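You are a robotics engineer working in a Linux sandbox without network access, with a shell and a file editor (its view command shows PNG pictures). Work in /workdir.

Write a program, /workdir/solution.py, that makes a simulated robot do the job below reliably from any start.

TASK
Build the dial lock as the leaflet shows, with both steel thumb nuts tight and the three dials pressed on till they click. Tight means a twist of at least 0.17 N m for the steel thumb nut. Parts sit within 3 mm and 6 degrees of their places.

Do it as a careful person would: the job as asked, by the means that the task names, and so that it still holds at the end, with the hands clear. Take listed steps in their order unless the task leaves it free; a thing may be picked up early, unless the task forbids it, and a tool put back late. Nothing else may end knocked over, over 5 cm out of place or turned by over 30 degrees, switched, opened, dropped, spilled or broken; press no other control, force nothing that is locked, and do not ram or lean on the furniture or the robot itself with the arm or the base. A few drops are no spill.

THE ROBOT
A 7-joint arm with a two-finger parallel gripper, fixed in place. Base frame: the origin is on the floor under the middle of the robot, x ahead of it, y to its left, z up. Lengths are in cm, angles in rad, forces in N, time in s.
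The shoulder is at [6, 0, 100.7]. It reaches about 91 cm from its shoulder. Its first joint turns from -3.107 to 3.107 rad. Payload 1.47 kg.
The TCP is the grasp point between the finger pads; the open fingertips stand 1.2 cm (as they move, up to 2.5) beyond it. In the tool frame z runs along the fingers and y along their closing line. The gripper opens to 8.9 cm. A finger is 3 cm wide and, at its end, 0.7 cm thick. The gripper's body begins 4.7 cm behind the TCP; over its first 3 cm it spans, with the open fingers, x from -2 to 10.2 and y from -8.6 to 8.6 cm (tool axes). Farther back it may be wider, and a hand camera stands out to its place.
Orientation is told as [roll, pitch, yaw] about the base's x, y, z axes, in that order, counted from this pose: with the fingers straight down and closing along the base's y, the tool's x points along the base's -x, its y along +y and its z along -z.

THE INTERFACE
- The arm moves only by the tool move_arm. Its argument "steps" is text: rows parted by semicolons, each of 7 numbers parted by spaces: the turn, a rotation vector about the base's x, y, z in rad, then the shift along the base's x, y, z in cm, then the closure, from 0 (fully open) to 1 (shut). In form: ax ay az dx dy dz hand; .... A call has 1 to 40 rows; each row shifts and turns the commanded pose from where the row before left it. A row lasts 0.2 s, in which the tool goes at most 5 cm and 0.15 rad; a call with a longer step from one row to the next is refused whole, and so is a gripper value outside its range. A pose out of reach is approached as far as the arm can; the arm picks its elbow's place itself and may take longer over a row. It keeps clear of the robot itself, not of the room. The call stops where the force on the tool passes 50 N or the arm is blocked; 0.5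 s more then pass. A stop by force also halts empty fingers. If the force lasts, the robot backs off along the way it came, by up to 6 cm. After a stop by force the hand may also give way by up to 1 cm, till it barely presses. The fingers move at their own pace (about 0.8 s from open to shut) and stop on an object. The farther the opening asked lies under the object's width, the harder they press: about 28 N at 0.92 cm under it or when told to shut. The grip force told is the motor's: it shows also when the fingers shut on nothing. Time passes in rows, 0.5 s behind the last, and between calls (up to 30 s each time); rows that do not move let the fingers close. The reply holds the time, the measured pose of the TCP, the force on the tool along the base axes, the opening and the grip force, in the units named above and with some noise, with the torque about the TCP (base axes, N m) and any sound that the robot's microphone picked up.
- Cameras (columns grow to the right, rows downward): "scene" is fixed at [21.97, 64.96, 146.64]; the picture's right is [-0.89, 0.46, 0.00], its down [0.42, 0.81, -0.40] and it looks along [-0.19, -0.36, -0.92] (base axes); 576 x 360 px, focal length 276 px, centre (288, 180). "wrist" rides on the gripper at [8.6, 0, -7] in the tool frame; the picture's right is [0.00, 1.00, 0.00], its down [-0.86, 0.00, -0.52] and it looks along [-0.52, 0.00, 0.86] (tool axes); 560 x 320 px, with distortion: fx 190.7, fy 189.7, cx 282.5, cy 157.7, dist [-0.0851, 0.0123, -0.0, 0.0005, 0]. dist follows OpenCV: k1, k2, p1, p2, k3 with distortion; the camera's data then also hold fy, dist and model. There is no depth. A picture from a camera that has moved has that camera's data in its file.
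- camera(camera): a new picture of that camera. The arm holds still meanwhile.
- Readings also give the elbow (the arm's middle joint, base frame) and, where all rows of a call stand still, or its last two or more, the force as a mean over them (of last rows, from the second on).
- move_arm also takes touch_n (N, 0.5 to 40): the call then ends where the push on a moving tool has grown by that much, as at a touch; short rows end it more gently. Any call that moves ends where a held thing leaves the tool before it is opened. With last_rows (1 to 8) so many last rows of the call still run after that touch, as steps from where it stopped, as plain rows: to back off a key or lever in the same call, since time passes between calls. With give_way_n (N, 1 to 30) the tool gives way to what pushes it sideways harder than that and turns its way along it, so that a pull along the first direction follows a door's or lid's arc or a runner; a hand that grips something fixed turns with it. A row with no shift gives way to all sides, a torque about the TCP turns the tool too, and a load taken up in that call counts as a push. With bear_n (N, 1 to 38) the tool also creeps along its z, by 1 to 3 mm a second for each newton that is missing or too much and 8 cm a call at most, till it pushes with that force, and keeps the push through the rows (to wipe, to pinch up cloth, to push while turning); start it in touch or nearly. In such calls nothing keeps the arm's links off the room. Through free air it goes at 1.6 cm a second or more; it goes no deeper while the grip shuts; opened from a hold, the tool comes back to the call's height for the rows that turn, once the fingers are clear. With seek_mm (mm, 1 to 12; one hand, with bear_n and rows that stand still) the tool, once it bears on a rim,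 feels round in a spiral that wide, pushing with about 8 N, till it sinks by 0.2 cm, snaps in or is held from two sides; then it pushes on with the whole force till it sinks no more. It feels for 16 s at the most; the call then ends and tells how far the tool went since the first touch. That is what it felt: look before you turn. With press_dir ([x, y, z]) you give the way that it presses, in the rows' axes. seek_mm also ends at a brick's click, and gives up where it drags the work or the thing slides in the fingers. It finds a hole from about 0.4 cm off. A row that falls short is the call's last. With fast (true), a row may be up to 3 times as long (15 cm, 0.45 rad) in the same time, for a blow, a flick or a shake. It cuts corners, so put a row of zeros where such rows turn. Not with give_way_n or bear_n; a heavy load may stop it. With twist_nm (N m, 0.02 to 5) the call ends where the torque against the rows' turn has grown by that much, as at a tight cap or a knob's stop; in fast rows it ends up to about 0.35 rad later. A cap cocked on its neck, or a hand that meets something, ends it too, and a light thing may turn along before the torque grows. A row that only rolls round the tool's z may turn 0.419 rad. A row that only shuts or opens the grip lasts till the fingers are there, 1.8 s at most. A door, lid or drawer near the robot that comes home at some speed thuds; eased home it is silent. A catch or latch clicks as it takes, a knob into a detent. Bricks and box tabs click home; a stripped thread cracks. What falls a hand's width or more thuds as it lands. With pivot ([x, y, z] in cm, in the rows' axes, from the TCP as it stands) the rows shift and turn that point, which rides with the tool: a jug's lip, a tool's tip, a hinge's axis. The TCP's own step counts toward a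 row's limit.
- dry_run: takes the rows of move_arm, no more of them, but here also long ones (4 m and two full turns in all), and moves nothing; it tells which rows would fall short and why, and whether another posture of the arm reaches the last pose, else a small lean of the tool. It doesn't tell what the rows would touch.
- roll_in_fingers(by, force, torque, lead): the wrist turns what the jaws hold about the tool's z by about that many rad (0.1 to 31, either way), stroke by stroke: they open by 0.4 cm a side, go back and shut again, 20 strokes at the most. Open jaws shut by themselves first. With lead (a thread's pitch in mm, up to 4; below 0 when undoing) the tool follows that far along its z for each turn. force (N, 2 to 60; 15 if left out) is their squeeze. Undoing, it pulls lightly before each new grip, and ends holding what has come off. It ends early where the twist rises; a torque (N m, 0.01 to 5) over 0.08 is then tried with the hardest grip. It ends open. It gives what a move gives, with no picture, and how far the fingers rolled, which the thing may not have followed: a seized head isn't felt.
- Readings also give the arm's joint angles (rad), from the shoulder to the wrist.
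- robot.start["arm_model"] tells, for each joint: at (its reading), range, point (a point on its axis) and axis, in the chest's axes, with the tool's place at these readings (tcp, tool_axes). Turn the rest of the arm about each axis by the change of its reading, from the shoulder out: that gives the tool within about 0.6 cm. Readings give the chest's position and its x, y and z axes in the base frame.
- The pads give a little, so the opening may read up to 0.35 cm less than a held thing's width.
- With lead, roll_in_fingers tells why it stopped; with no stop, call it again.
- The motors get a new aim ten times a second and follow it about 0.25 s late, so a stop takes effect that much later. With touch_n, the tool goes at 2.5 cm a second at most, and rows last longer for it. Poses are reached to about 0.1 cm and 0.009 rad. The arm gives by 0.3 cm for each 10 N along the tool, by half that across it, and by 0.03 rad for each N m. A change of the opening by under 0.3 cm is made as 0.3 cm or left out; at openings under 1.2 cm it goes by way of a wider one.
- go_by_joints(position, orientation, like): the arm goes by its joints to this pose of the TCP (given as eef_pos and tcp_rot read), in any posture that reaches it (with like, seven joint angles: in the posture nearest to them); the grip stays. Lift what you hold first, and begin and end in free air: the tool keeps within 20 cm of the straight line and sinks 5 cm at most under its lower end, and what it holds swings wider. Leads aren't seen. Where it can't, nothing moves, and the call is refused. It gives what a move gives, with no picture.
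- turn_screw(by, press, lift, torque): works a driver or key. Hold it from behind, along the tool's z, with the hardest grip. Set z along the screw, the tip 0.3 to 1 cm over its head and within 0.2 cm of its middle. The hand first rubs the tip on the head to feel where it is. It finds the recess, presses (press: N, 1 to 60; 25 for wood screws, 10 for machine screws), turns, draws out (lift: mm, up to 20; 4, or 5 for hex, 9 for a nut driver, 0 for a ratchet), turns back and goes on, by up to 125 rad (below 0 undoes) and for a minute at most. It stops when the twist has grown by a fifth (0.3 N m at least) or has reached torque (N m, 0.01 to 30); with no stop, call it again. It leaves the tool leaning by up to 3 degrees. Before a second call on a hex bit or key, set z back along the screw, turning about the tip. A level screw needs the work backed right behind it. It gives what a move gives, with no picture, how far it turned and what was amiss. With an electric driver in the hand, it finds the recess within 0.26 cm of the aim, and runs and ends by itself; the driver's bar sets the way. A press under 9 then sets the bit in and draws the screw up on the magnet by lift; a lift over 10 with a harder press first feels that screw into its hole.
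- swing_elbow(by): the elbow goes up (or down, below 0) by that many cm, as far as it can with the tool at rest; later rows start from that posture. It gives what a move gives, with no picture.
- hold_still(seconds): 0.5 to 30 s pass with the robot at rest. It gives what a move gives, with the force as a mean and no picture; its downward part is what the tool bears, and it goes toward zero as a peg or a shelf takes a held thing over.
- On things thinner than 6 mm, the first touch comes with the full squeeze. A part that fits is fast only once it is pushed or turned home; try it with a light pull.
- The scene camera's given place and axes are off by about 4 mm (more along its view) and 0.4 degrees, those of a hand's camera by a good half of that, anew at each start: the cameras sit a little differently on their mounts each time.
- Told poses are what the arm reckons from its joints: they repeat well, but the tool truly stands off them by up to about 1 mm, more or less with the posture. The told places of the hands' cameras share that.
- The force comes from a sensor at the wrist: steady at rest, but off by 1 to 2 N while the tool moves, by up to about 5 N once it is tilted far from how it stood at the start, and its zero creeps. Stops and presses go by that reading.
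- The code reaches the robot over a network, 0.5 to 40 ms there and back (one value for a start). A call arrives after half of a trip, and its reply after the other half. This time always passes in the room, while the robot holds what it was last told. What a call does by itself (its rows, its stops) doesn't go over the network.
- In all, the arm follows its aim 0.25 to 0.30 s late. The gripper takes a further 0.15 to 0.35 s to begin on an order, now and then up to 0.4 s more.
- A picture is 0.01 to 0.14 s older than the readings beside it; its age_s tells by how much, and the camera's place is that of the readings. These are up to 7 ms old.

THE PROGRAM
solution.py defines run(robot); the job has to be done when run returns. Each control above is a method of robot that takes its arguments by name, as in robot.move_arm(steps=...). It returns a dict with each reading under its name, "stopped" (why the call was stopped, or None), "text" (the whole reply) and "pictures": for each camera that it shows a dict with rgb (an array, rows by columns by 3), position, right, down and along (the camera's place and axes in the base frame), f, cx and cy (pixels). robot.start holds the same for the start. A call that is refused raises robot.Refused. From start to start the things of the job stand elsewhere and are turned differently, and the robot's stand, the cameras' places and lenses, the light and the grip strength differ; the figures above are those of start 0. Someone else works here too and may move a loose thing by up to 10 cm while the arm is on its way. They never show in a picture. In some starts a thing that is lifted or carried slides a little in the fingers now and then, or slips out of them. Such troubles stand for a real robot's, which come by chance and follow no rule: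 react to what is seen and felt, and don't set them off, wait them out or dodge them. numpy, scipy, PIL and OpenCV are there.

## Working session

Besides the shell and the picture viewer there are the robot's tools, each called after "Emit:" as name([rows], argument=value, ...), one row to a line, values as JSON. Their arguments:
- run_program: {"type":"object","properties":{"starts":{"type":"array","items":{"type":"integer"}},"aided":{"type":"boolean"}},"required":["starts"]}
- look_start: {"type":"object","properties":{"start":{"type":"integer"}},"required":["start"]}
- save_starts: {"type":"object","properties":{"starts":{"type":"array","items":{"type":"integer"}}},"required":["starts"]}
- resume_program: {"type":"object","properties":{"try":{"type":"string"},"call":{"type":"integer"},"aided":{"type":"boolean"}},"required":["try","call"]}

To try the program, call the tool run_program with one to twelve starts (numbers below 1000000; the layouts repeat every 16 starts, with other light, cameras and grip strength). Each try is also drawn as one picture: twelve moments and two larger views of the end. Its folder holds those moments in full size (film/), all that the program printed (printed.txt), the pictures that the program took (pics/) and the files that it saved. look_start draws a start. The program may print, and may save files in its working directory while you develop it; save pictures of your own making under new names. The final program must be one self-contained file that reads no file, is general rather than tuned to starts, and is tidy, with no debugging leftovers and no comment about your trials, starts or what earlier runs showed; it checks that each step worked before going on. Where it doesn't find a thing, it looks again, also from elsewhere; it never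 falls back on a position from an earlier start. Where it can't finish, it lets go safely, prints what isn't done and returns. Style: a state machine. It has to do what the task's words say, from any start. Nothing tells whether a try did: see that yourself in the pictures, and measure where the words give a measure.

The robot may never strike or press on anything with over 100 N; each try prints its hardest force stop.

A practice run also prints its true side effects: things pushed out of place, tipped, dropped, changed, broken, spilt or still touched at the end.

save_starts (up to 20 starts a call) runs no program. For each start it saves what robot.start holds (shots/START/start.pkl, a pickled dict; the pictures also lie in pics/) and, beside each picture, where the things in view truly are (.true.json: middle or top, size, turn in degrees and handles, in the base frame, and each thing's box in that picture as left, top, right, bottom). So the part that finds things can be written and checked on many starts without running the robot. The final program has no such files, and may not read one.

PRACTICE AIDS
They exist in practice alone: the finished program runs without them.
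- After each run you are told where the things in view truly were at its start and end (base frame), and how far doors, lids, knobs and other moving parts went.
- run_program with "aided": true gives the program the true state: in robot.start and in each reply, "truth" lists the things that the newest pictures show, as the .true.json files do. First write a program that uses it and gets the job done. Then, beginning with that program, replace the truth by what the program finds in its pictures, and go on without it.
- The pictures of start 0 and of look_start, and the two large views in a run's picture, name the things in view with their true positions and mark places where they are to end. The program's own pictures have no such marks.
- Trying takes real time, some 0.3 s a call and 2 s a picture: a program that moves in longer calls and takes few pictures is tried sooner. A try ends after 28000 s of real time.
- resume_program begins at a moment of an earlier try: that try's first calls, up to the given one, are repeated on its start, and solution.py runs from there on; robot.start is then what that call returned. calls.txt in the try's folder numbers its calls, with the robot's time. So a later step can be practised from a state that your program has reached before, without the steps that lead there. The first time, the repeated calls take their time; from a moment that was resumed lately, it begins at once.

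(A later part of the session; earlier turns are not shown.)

View /tmp/ac.png

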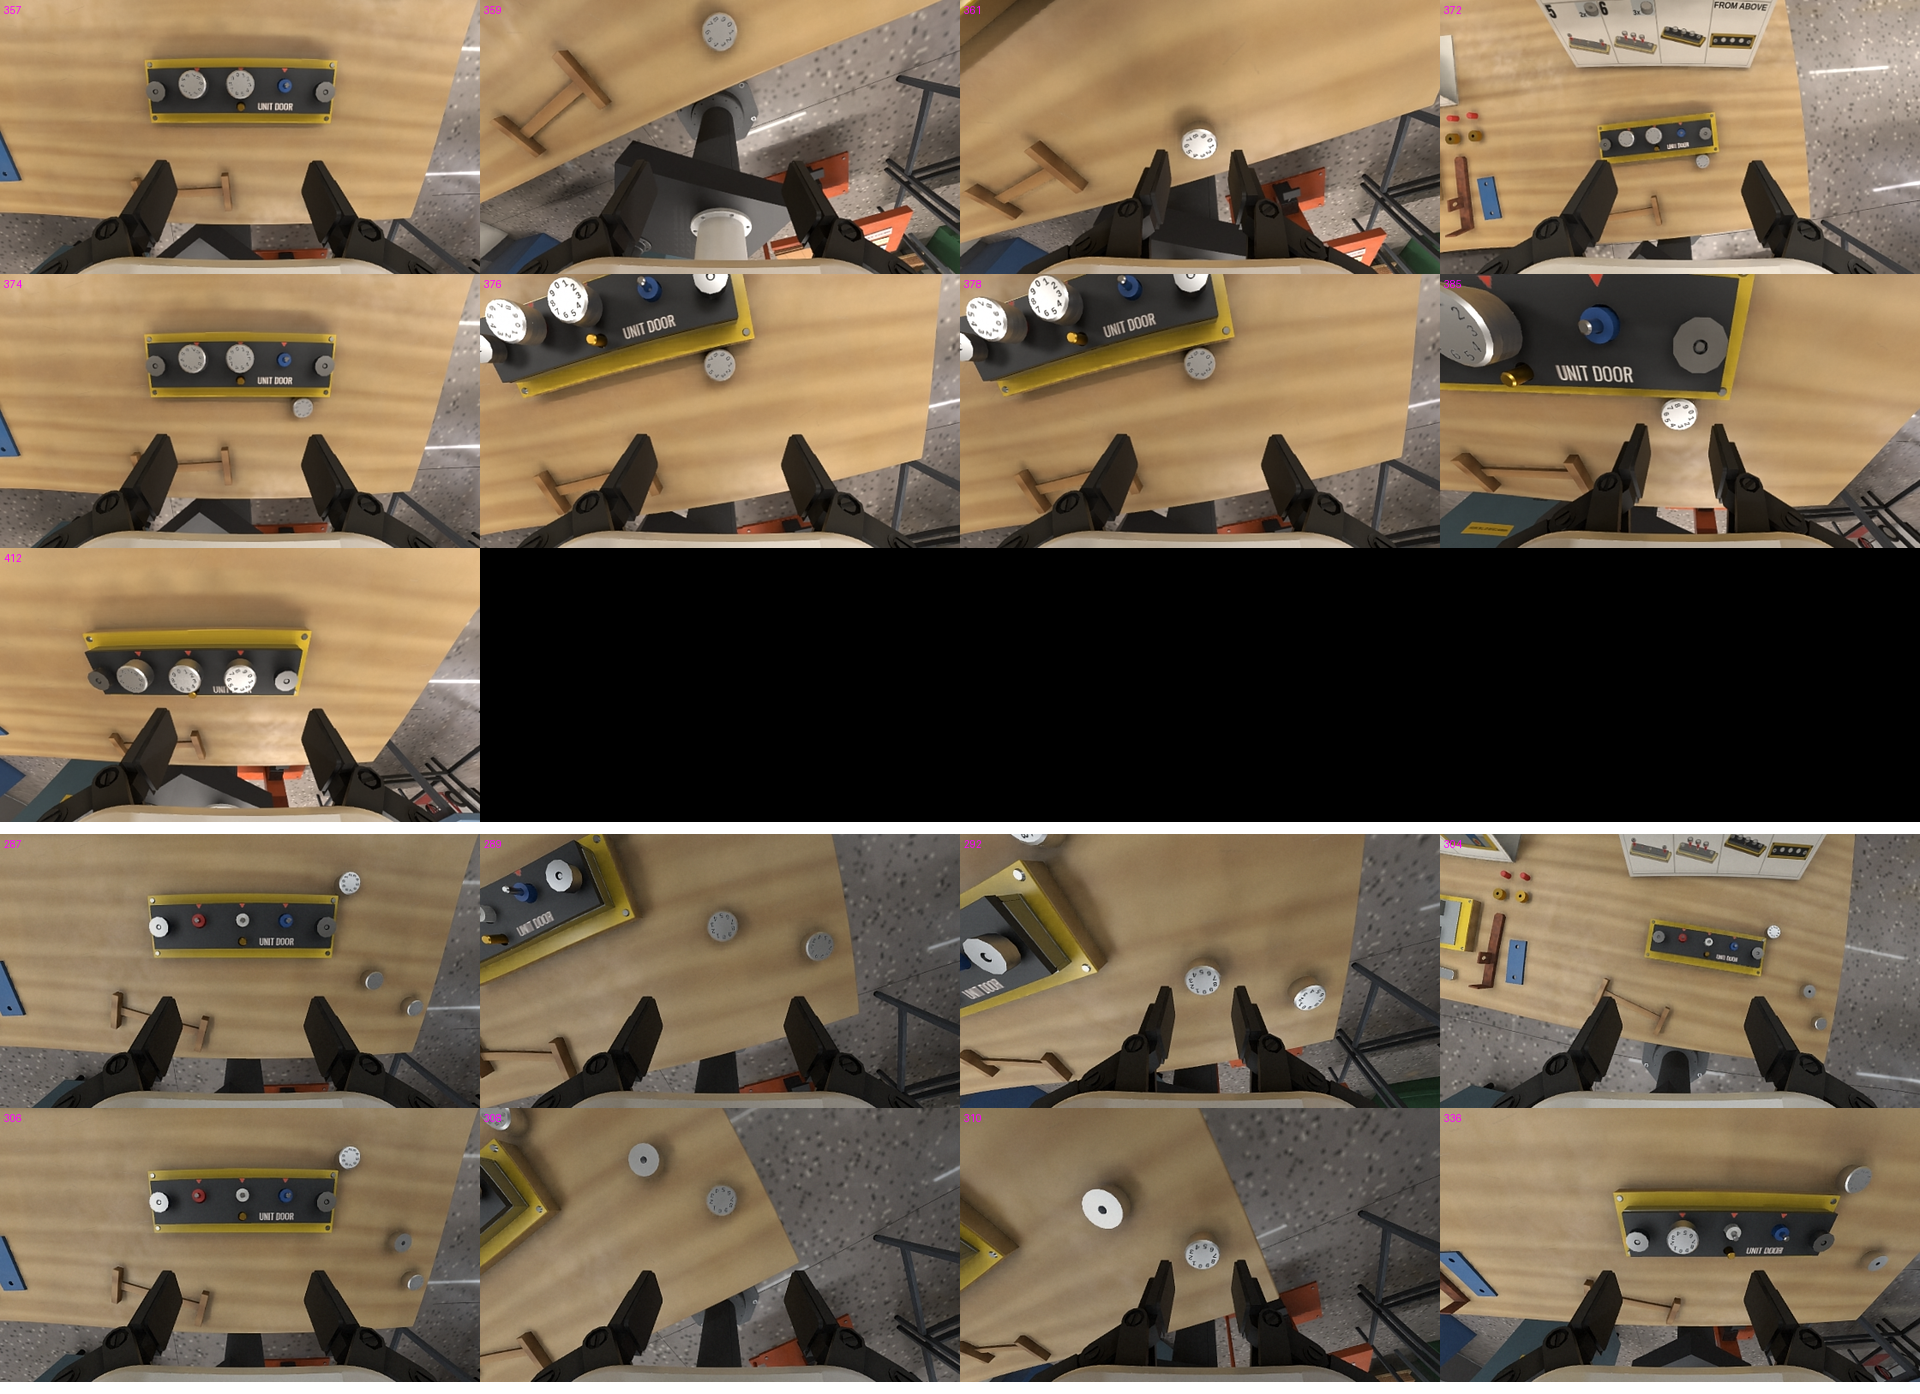

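View /tmp/b.png

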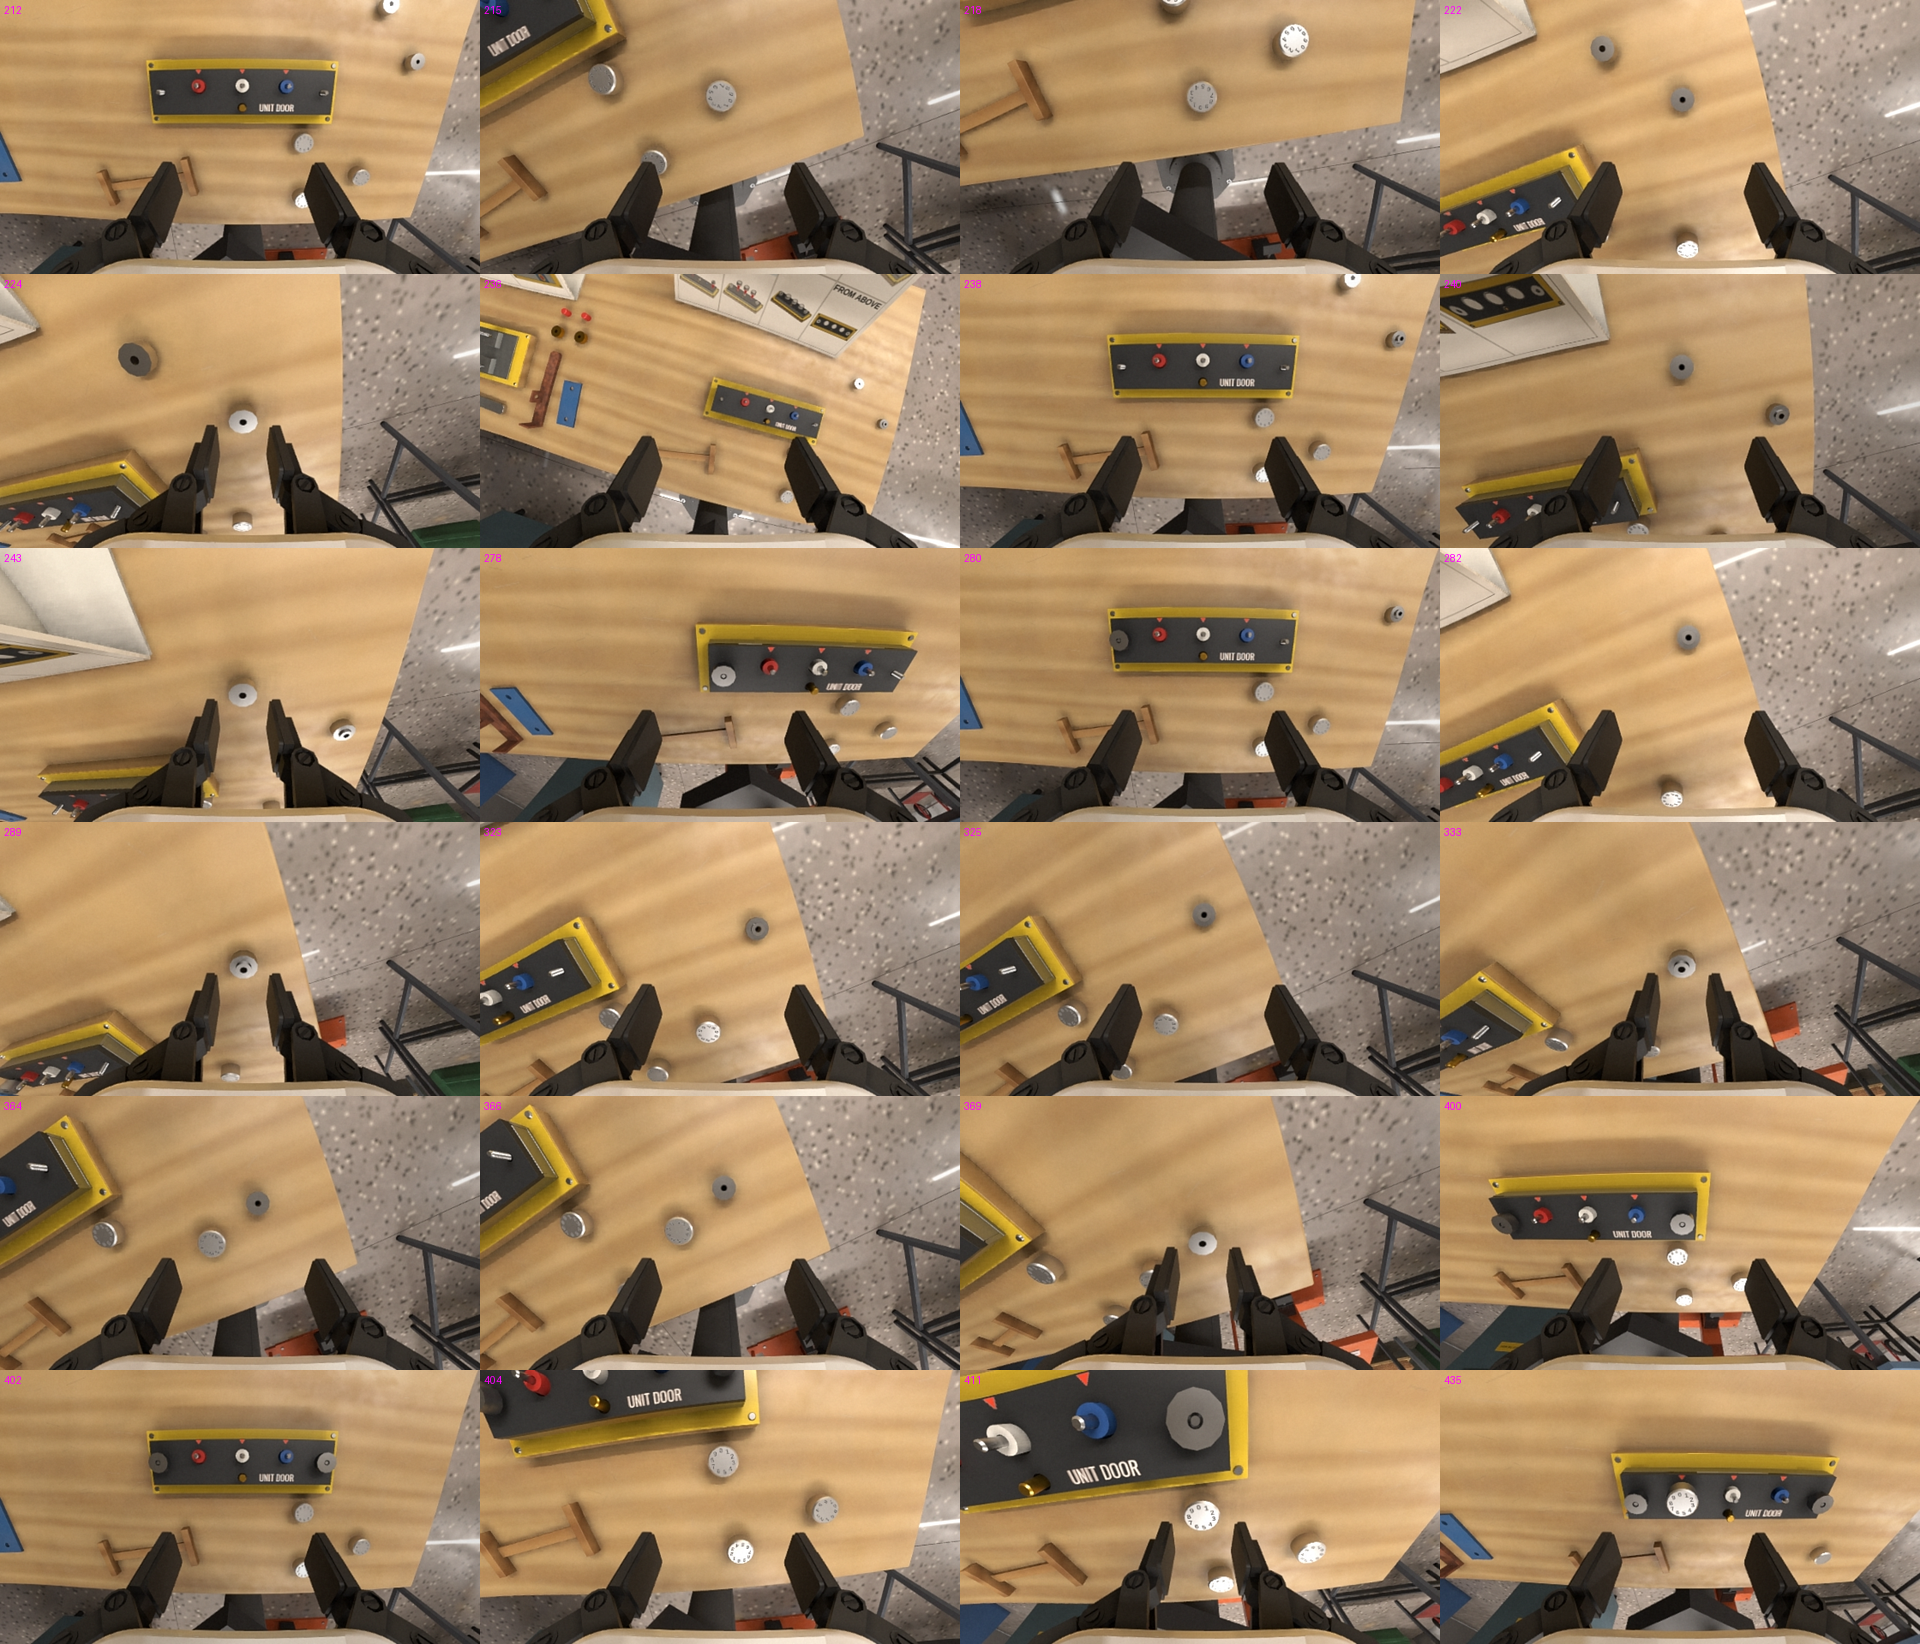

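View /tmp/de.png

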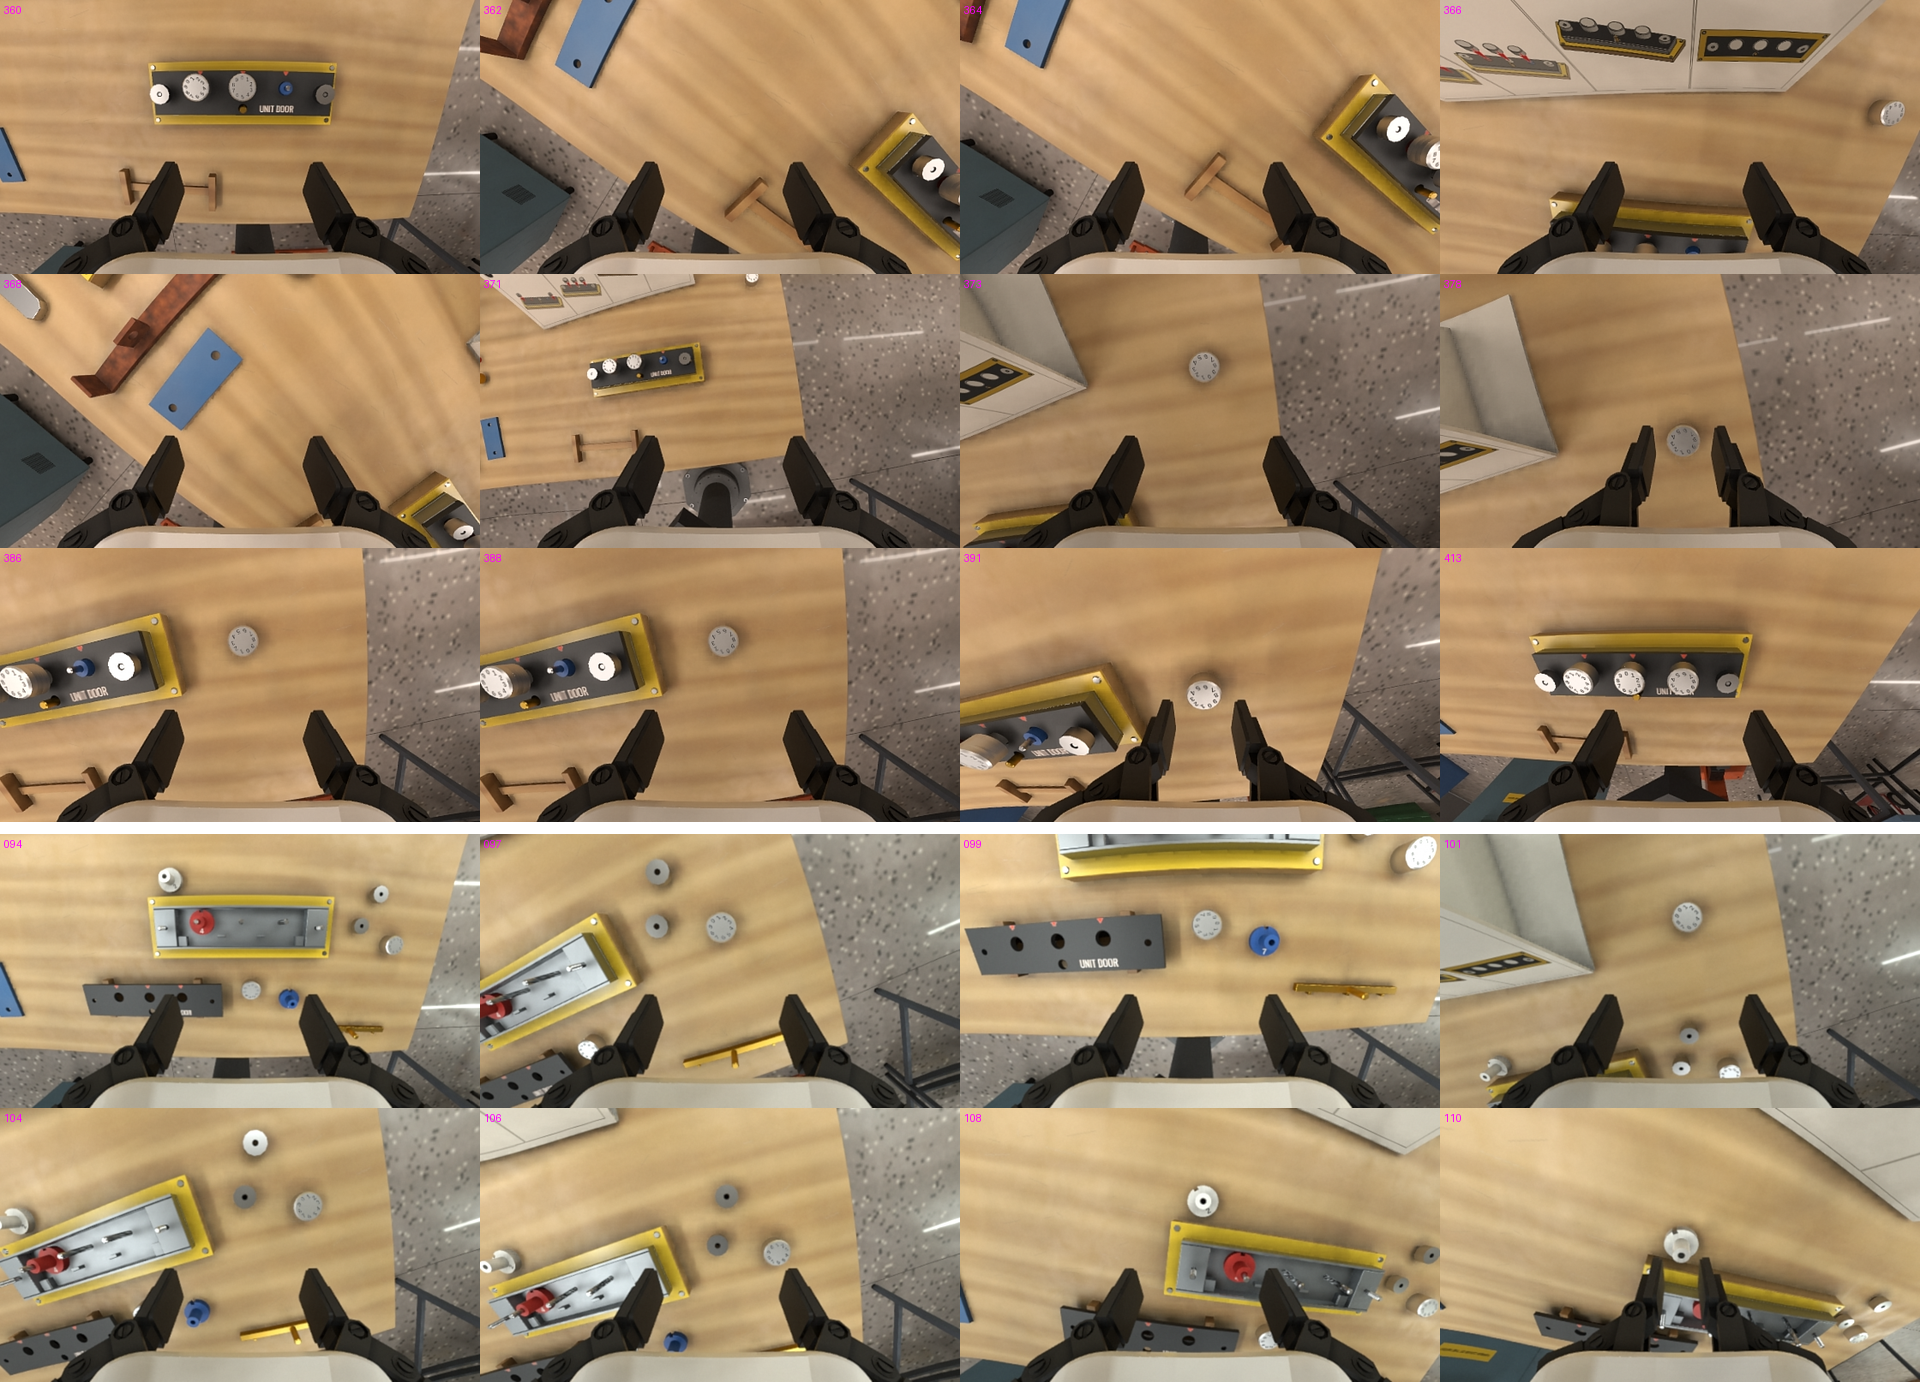

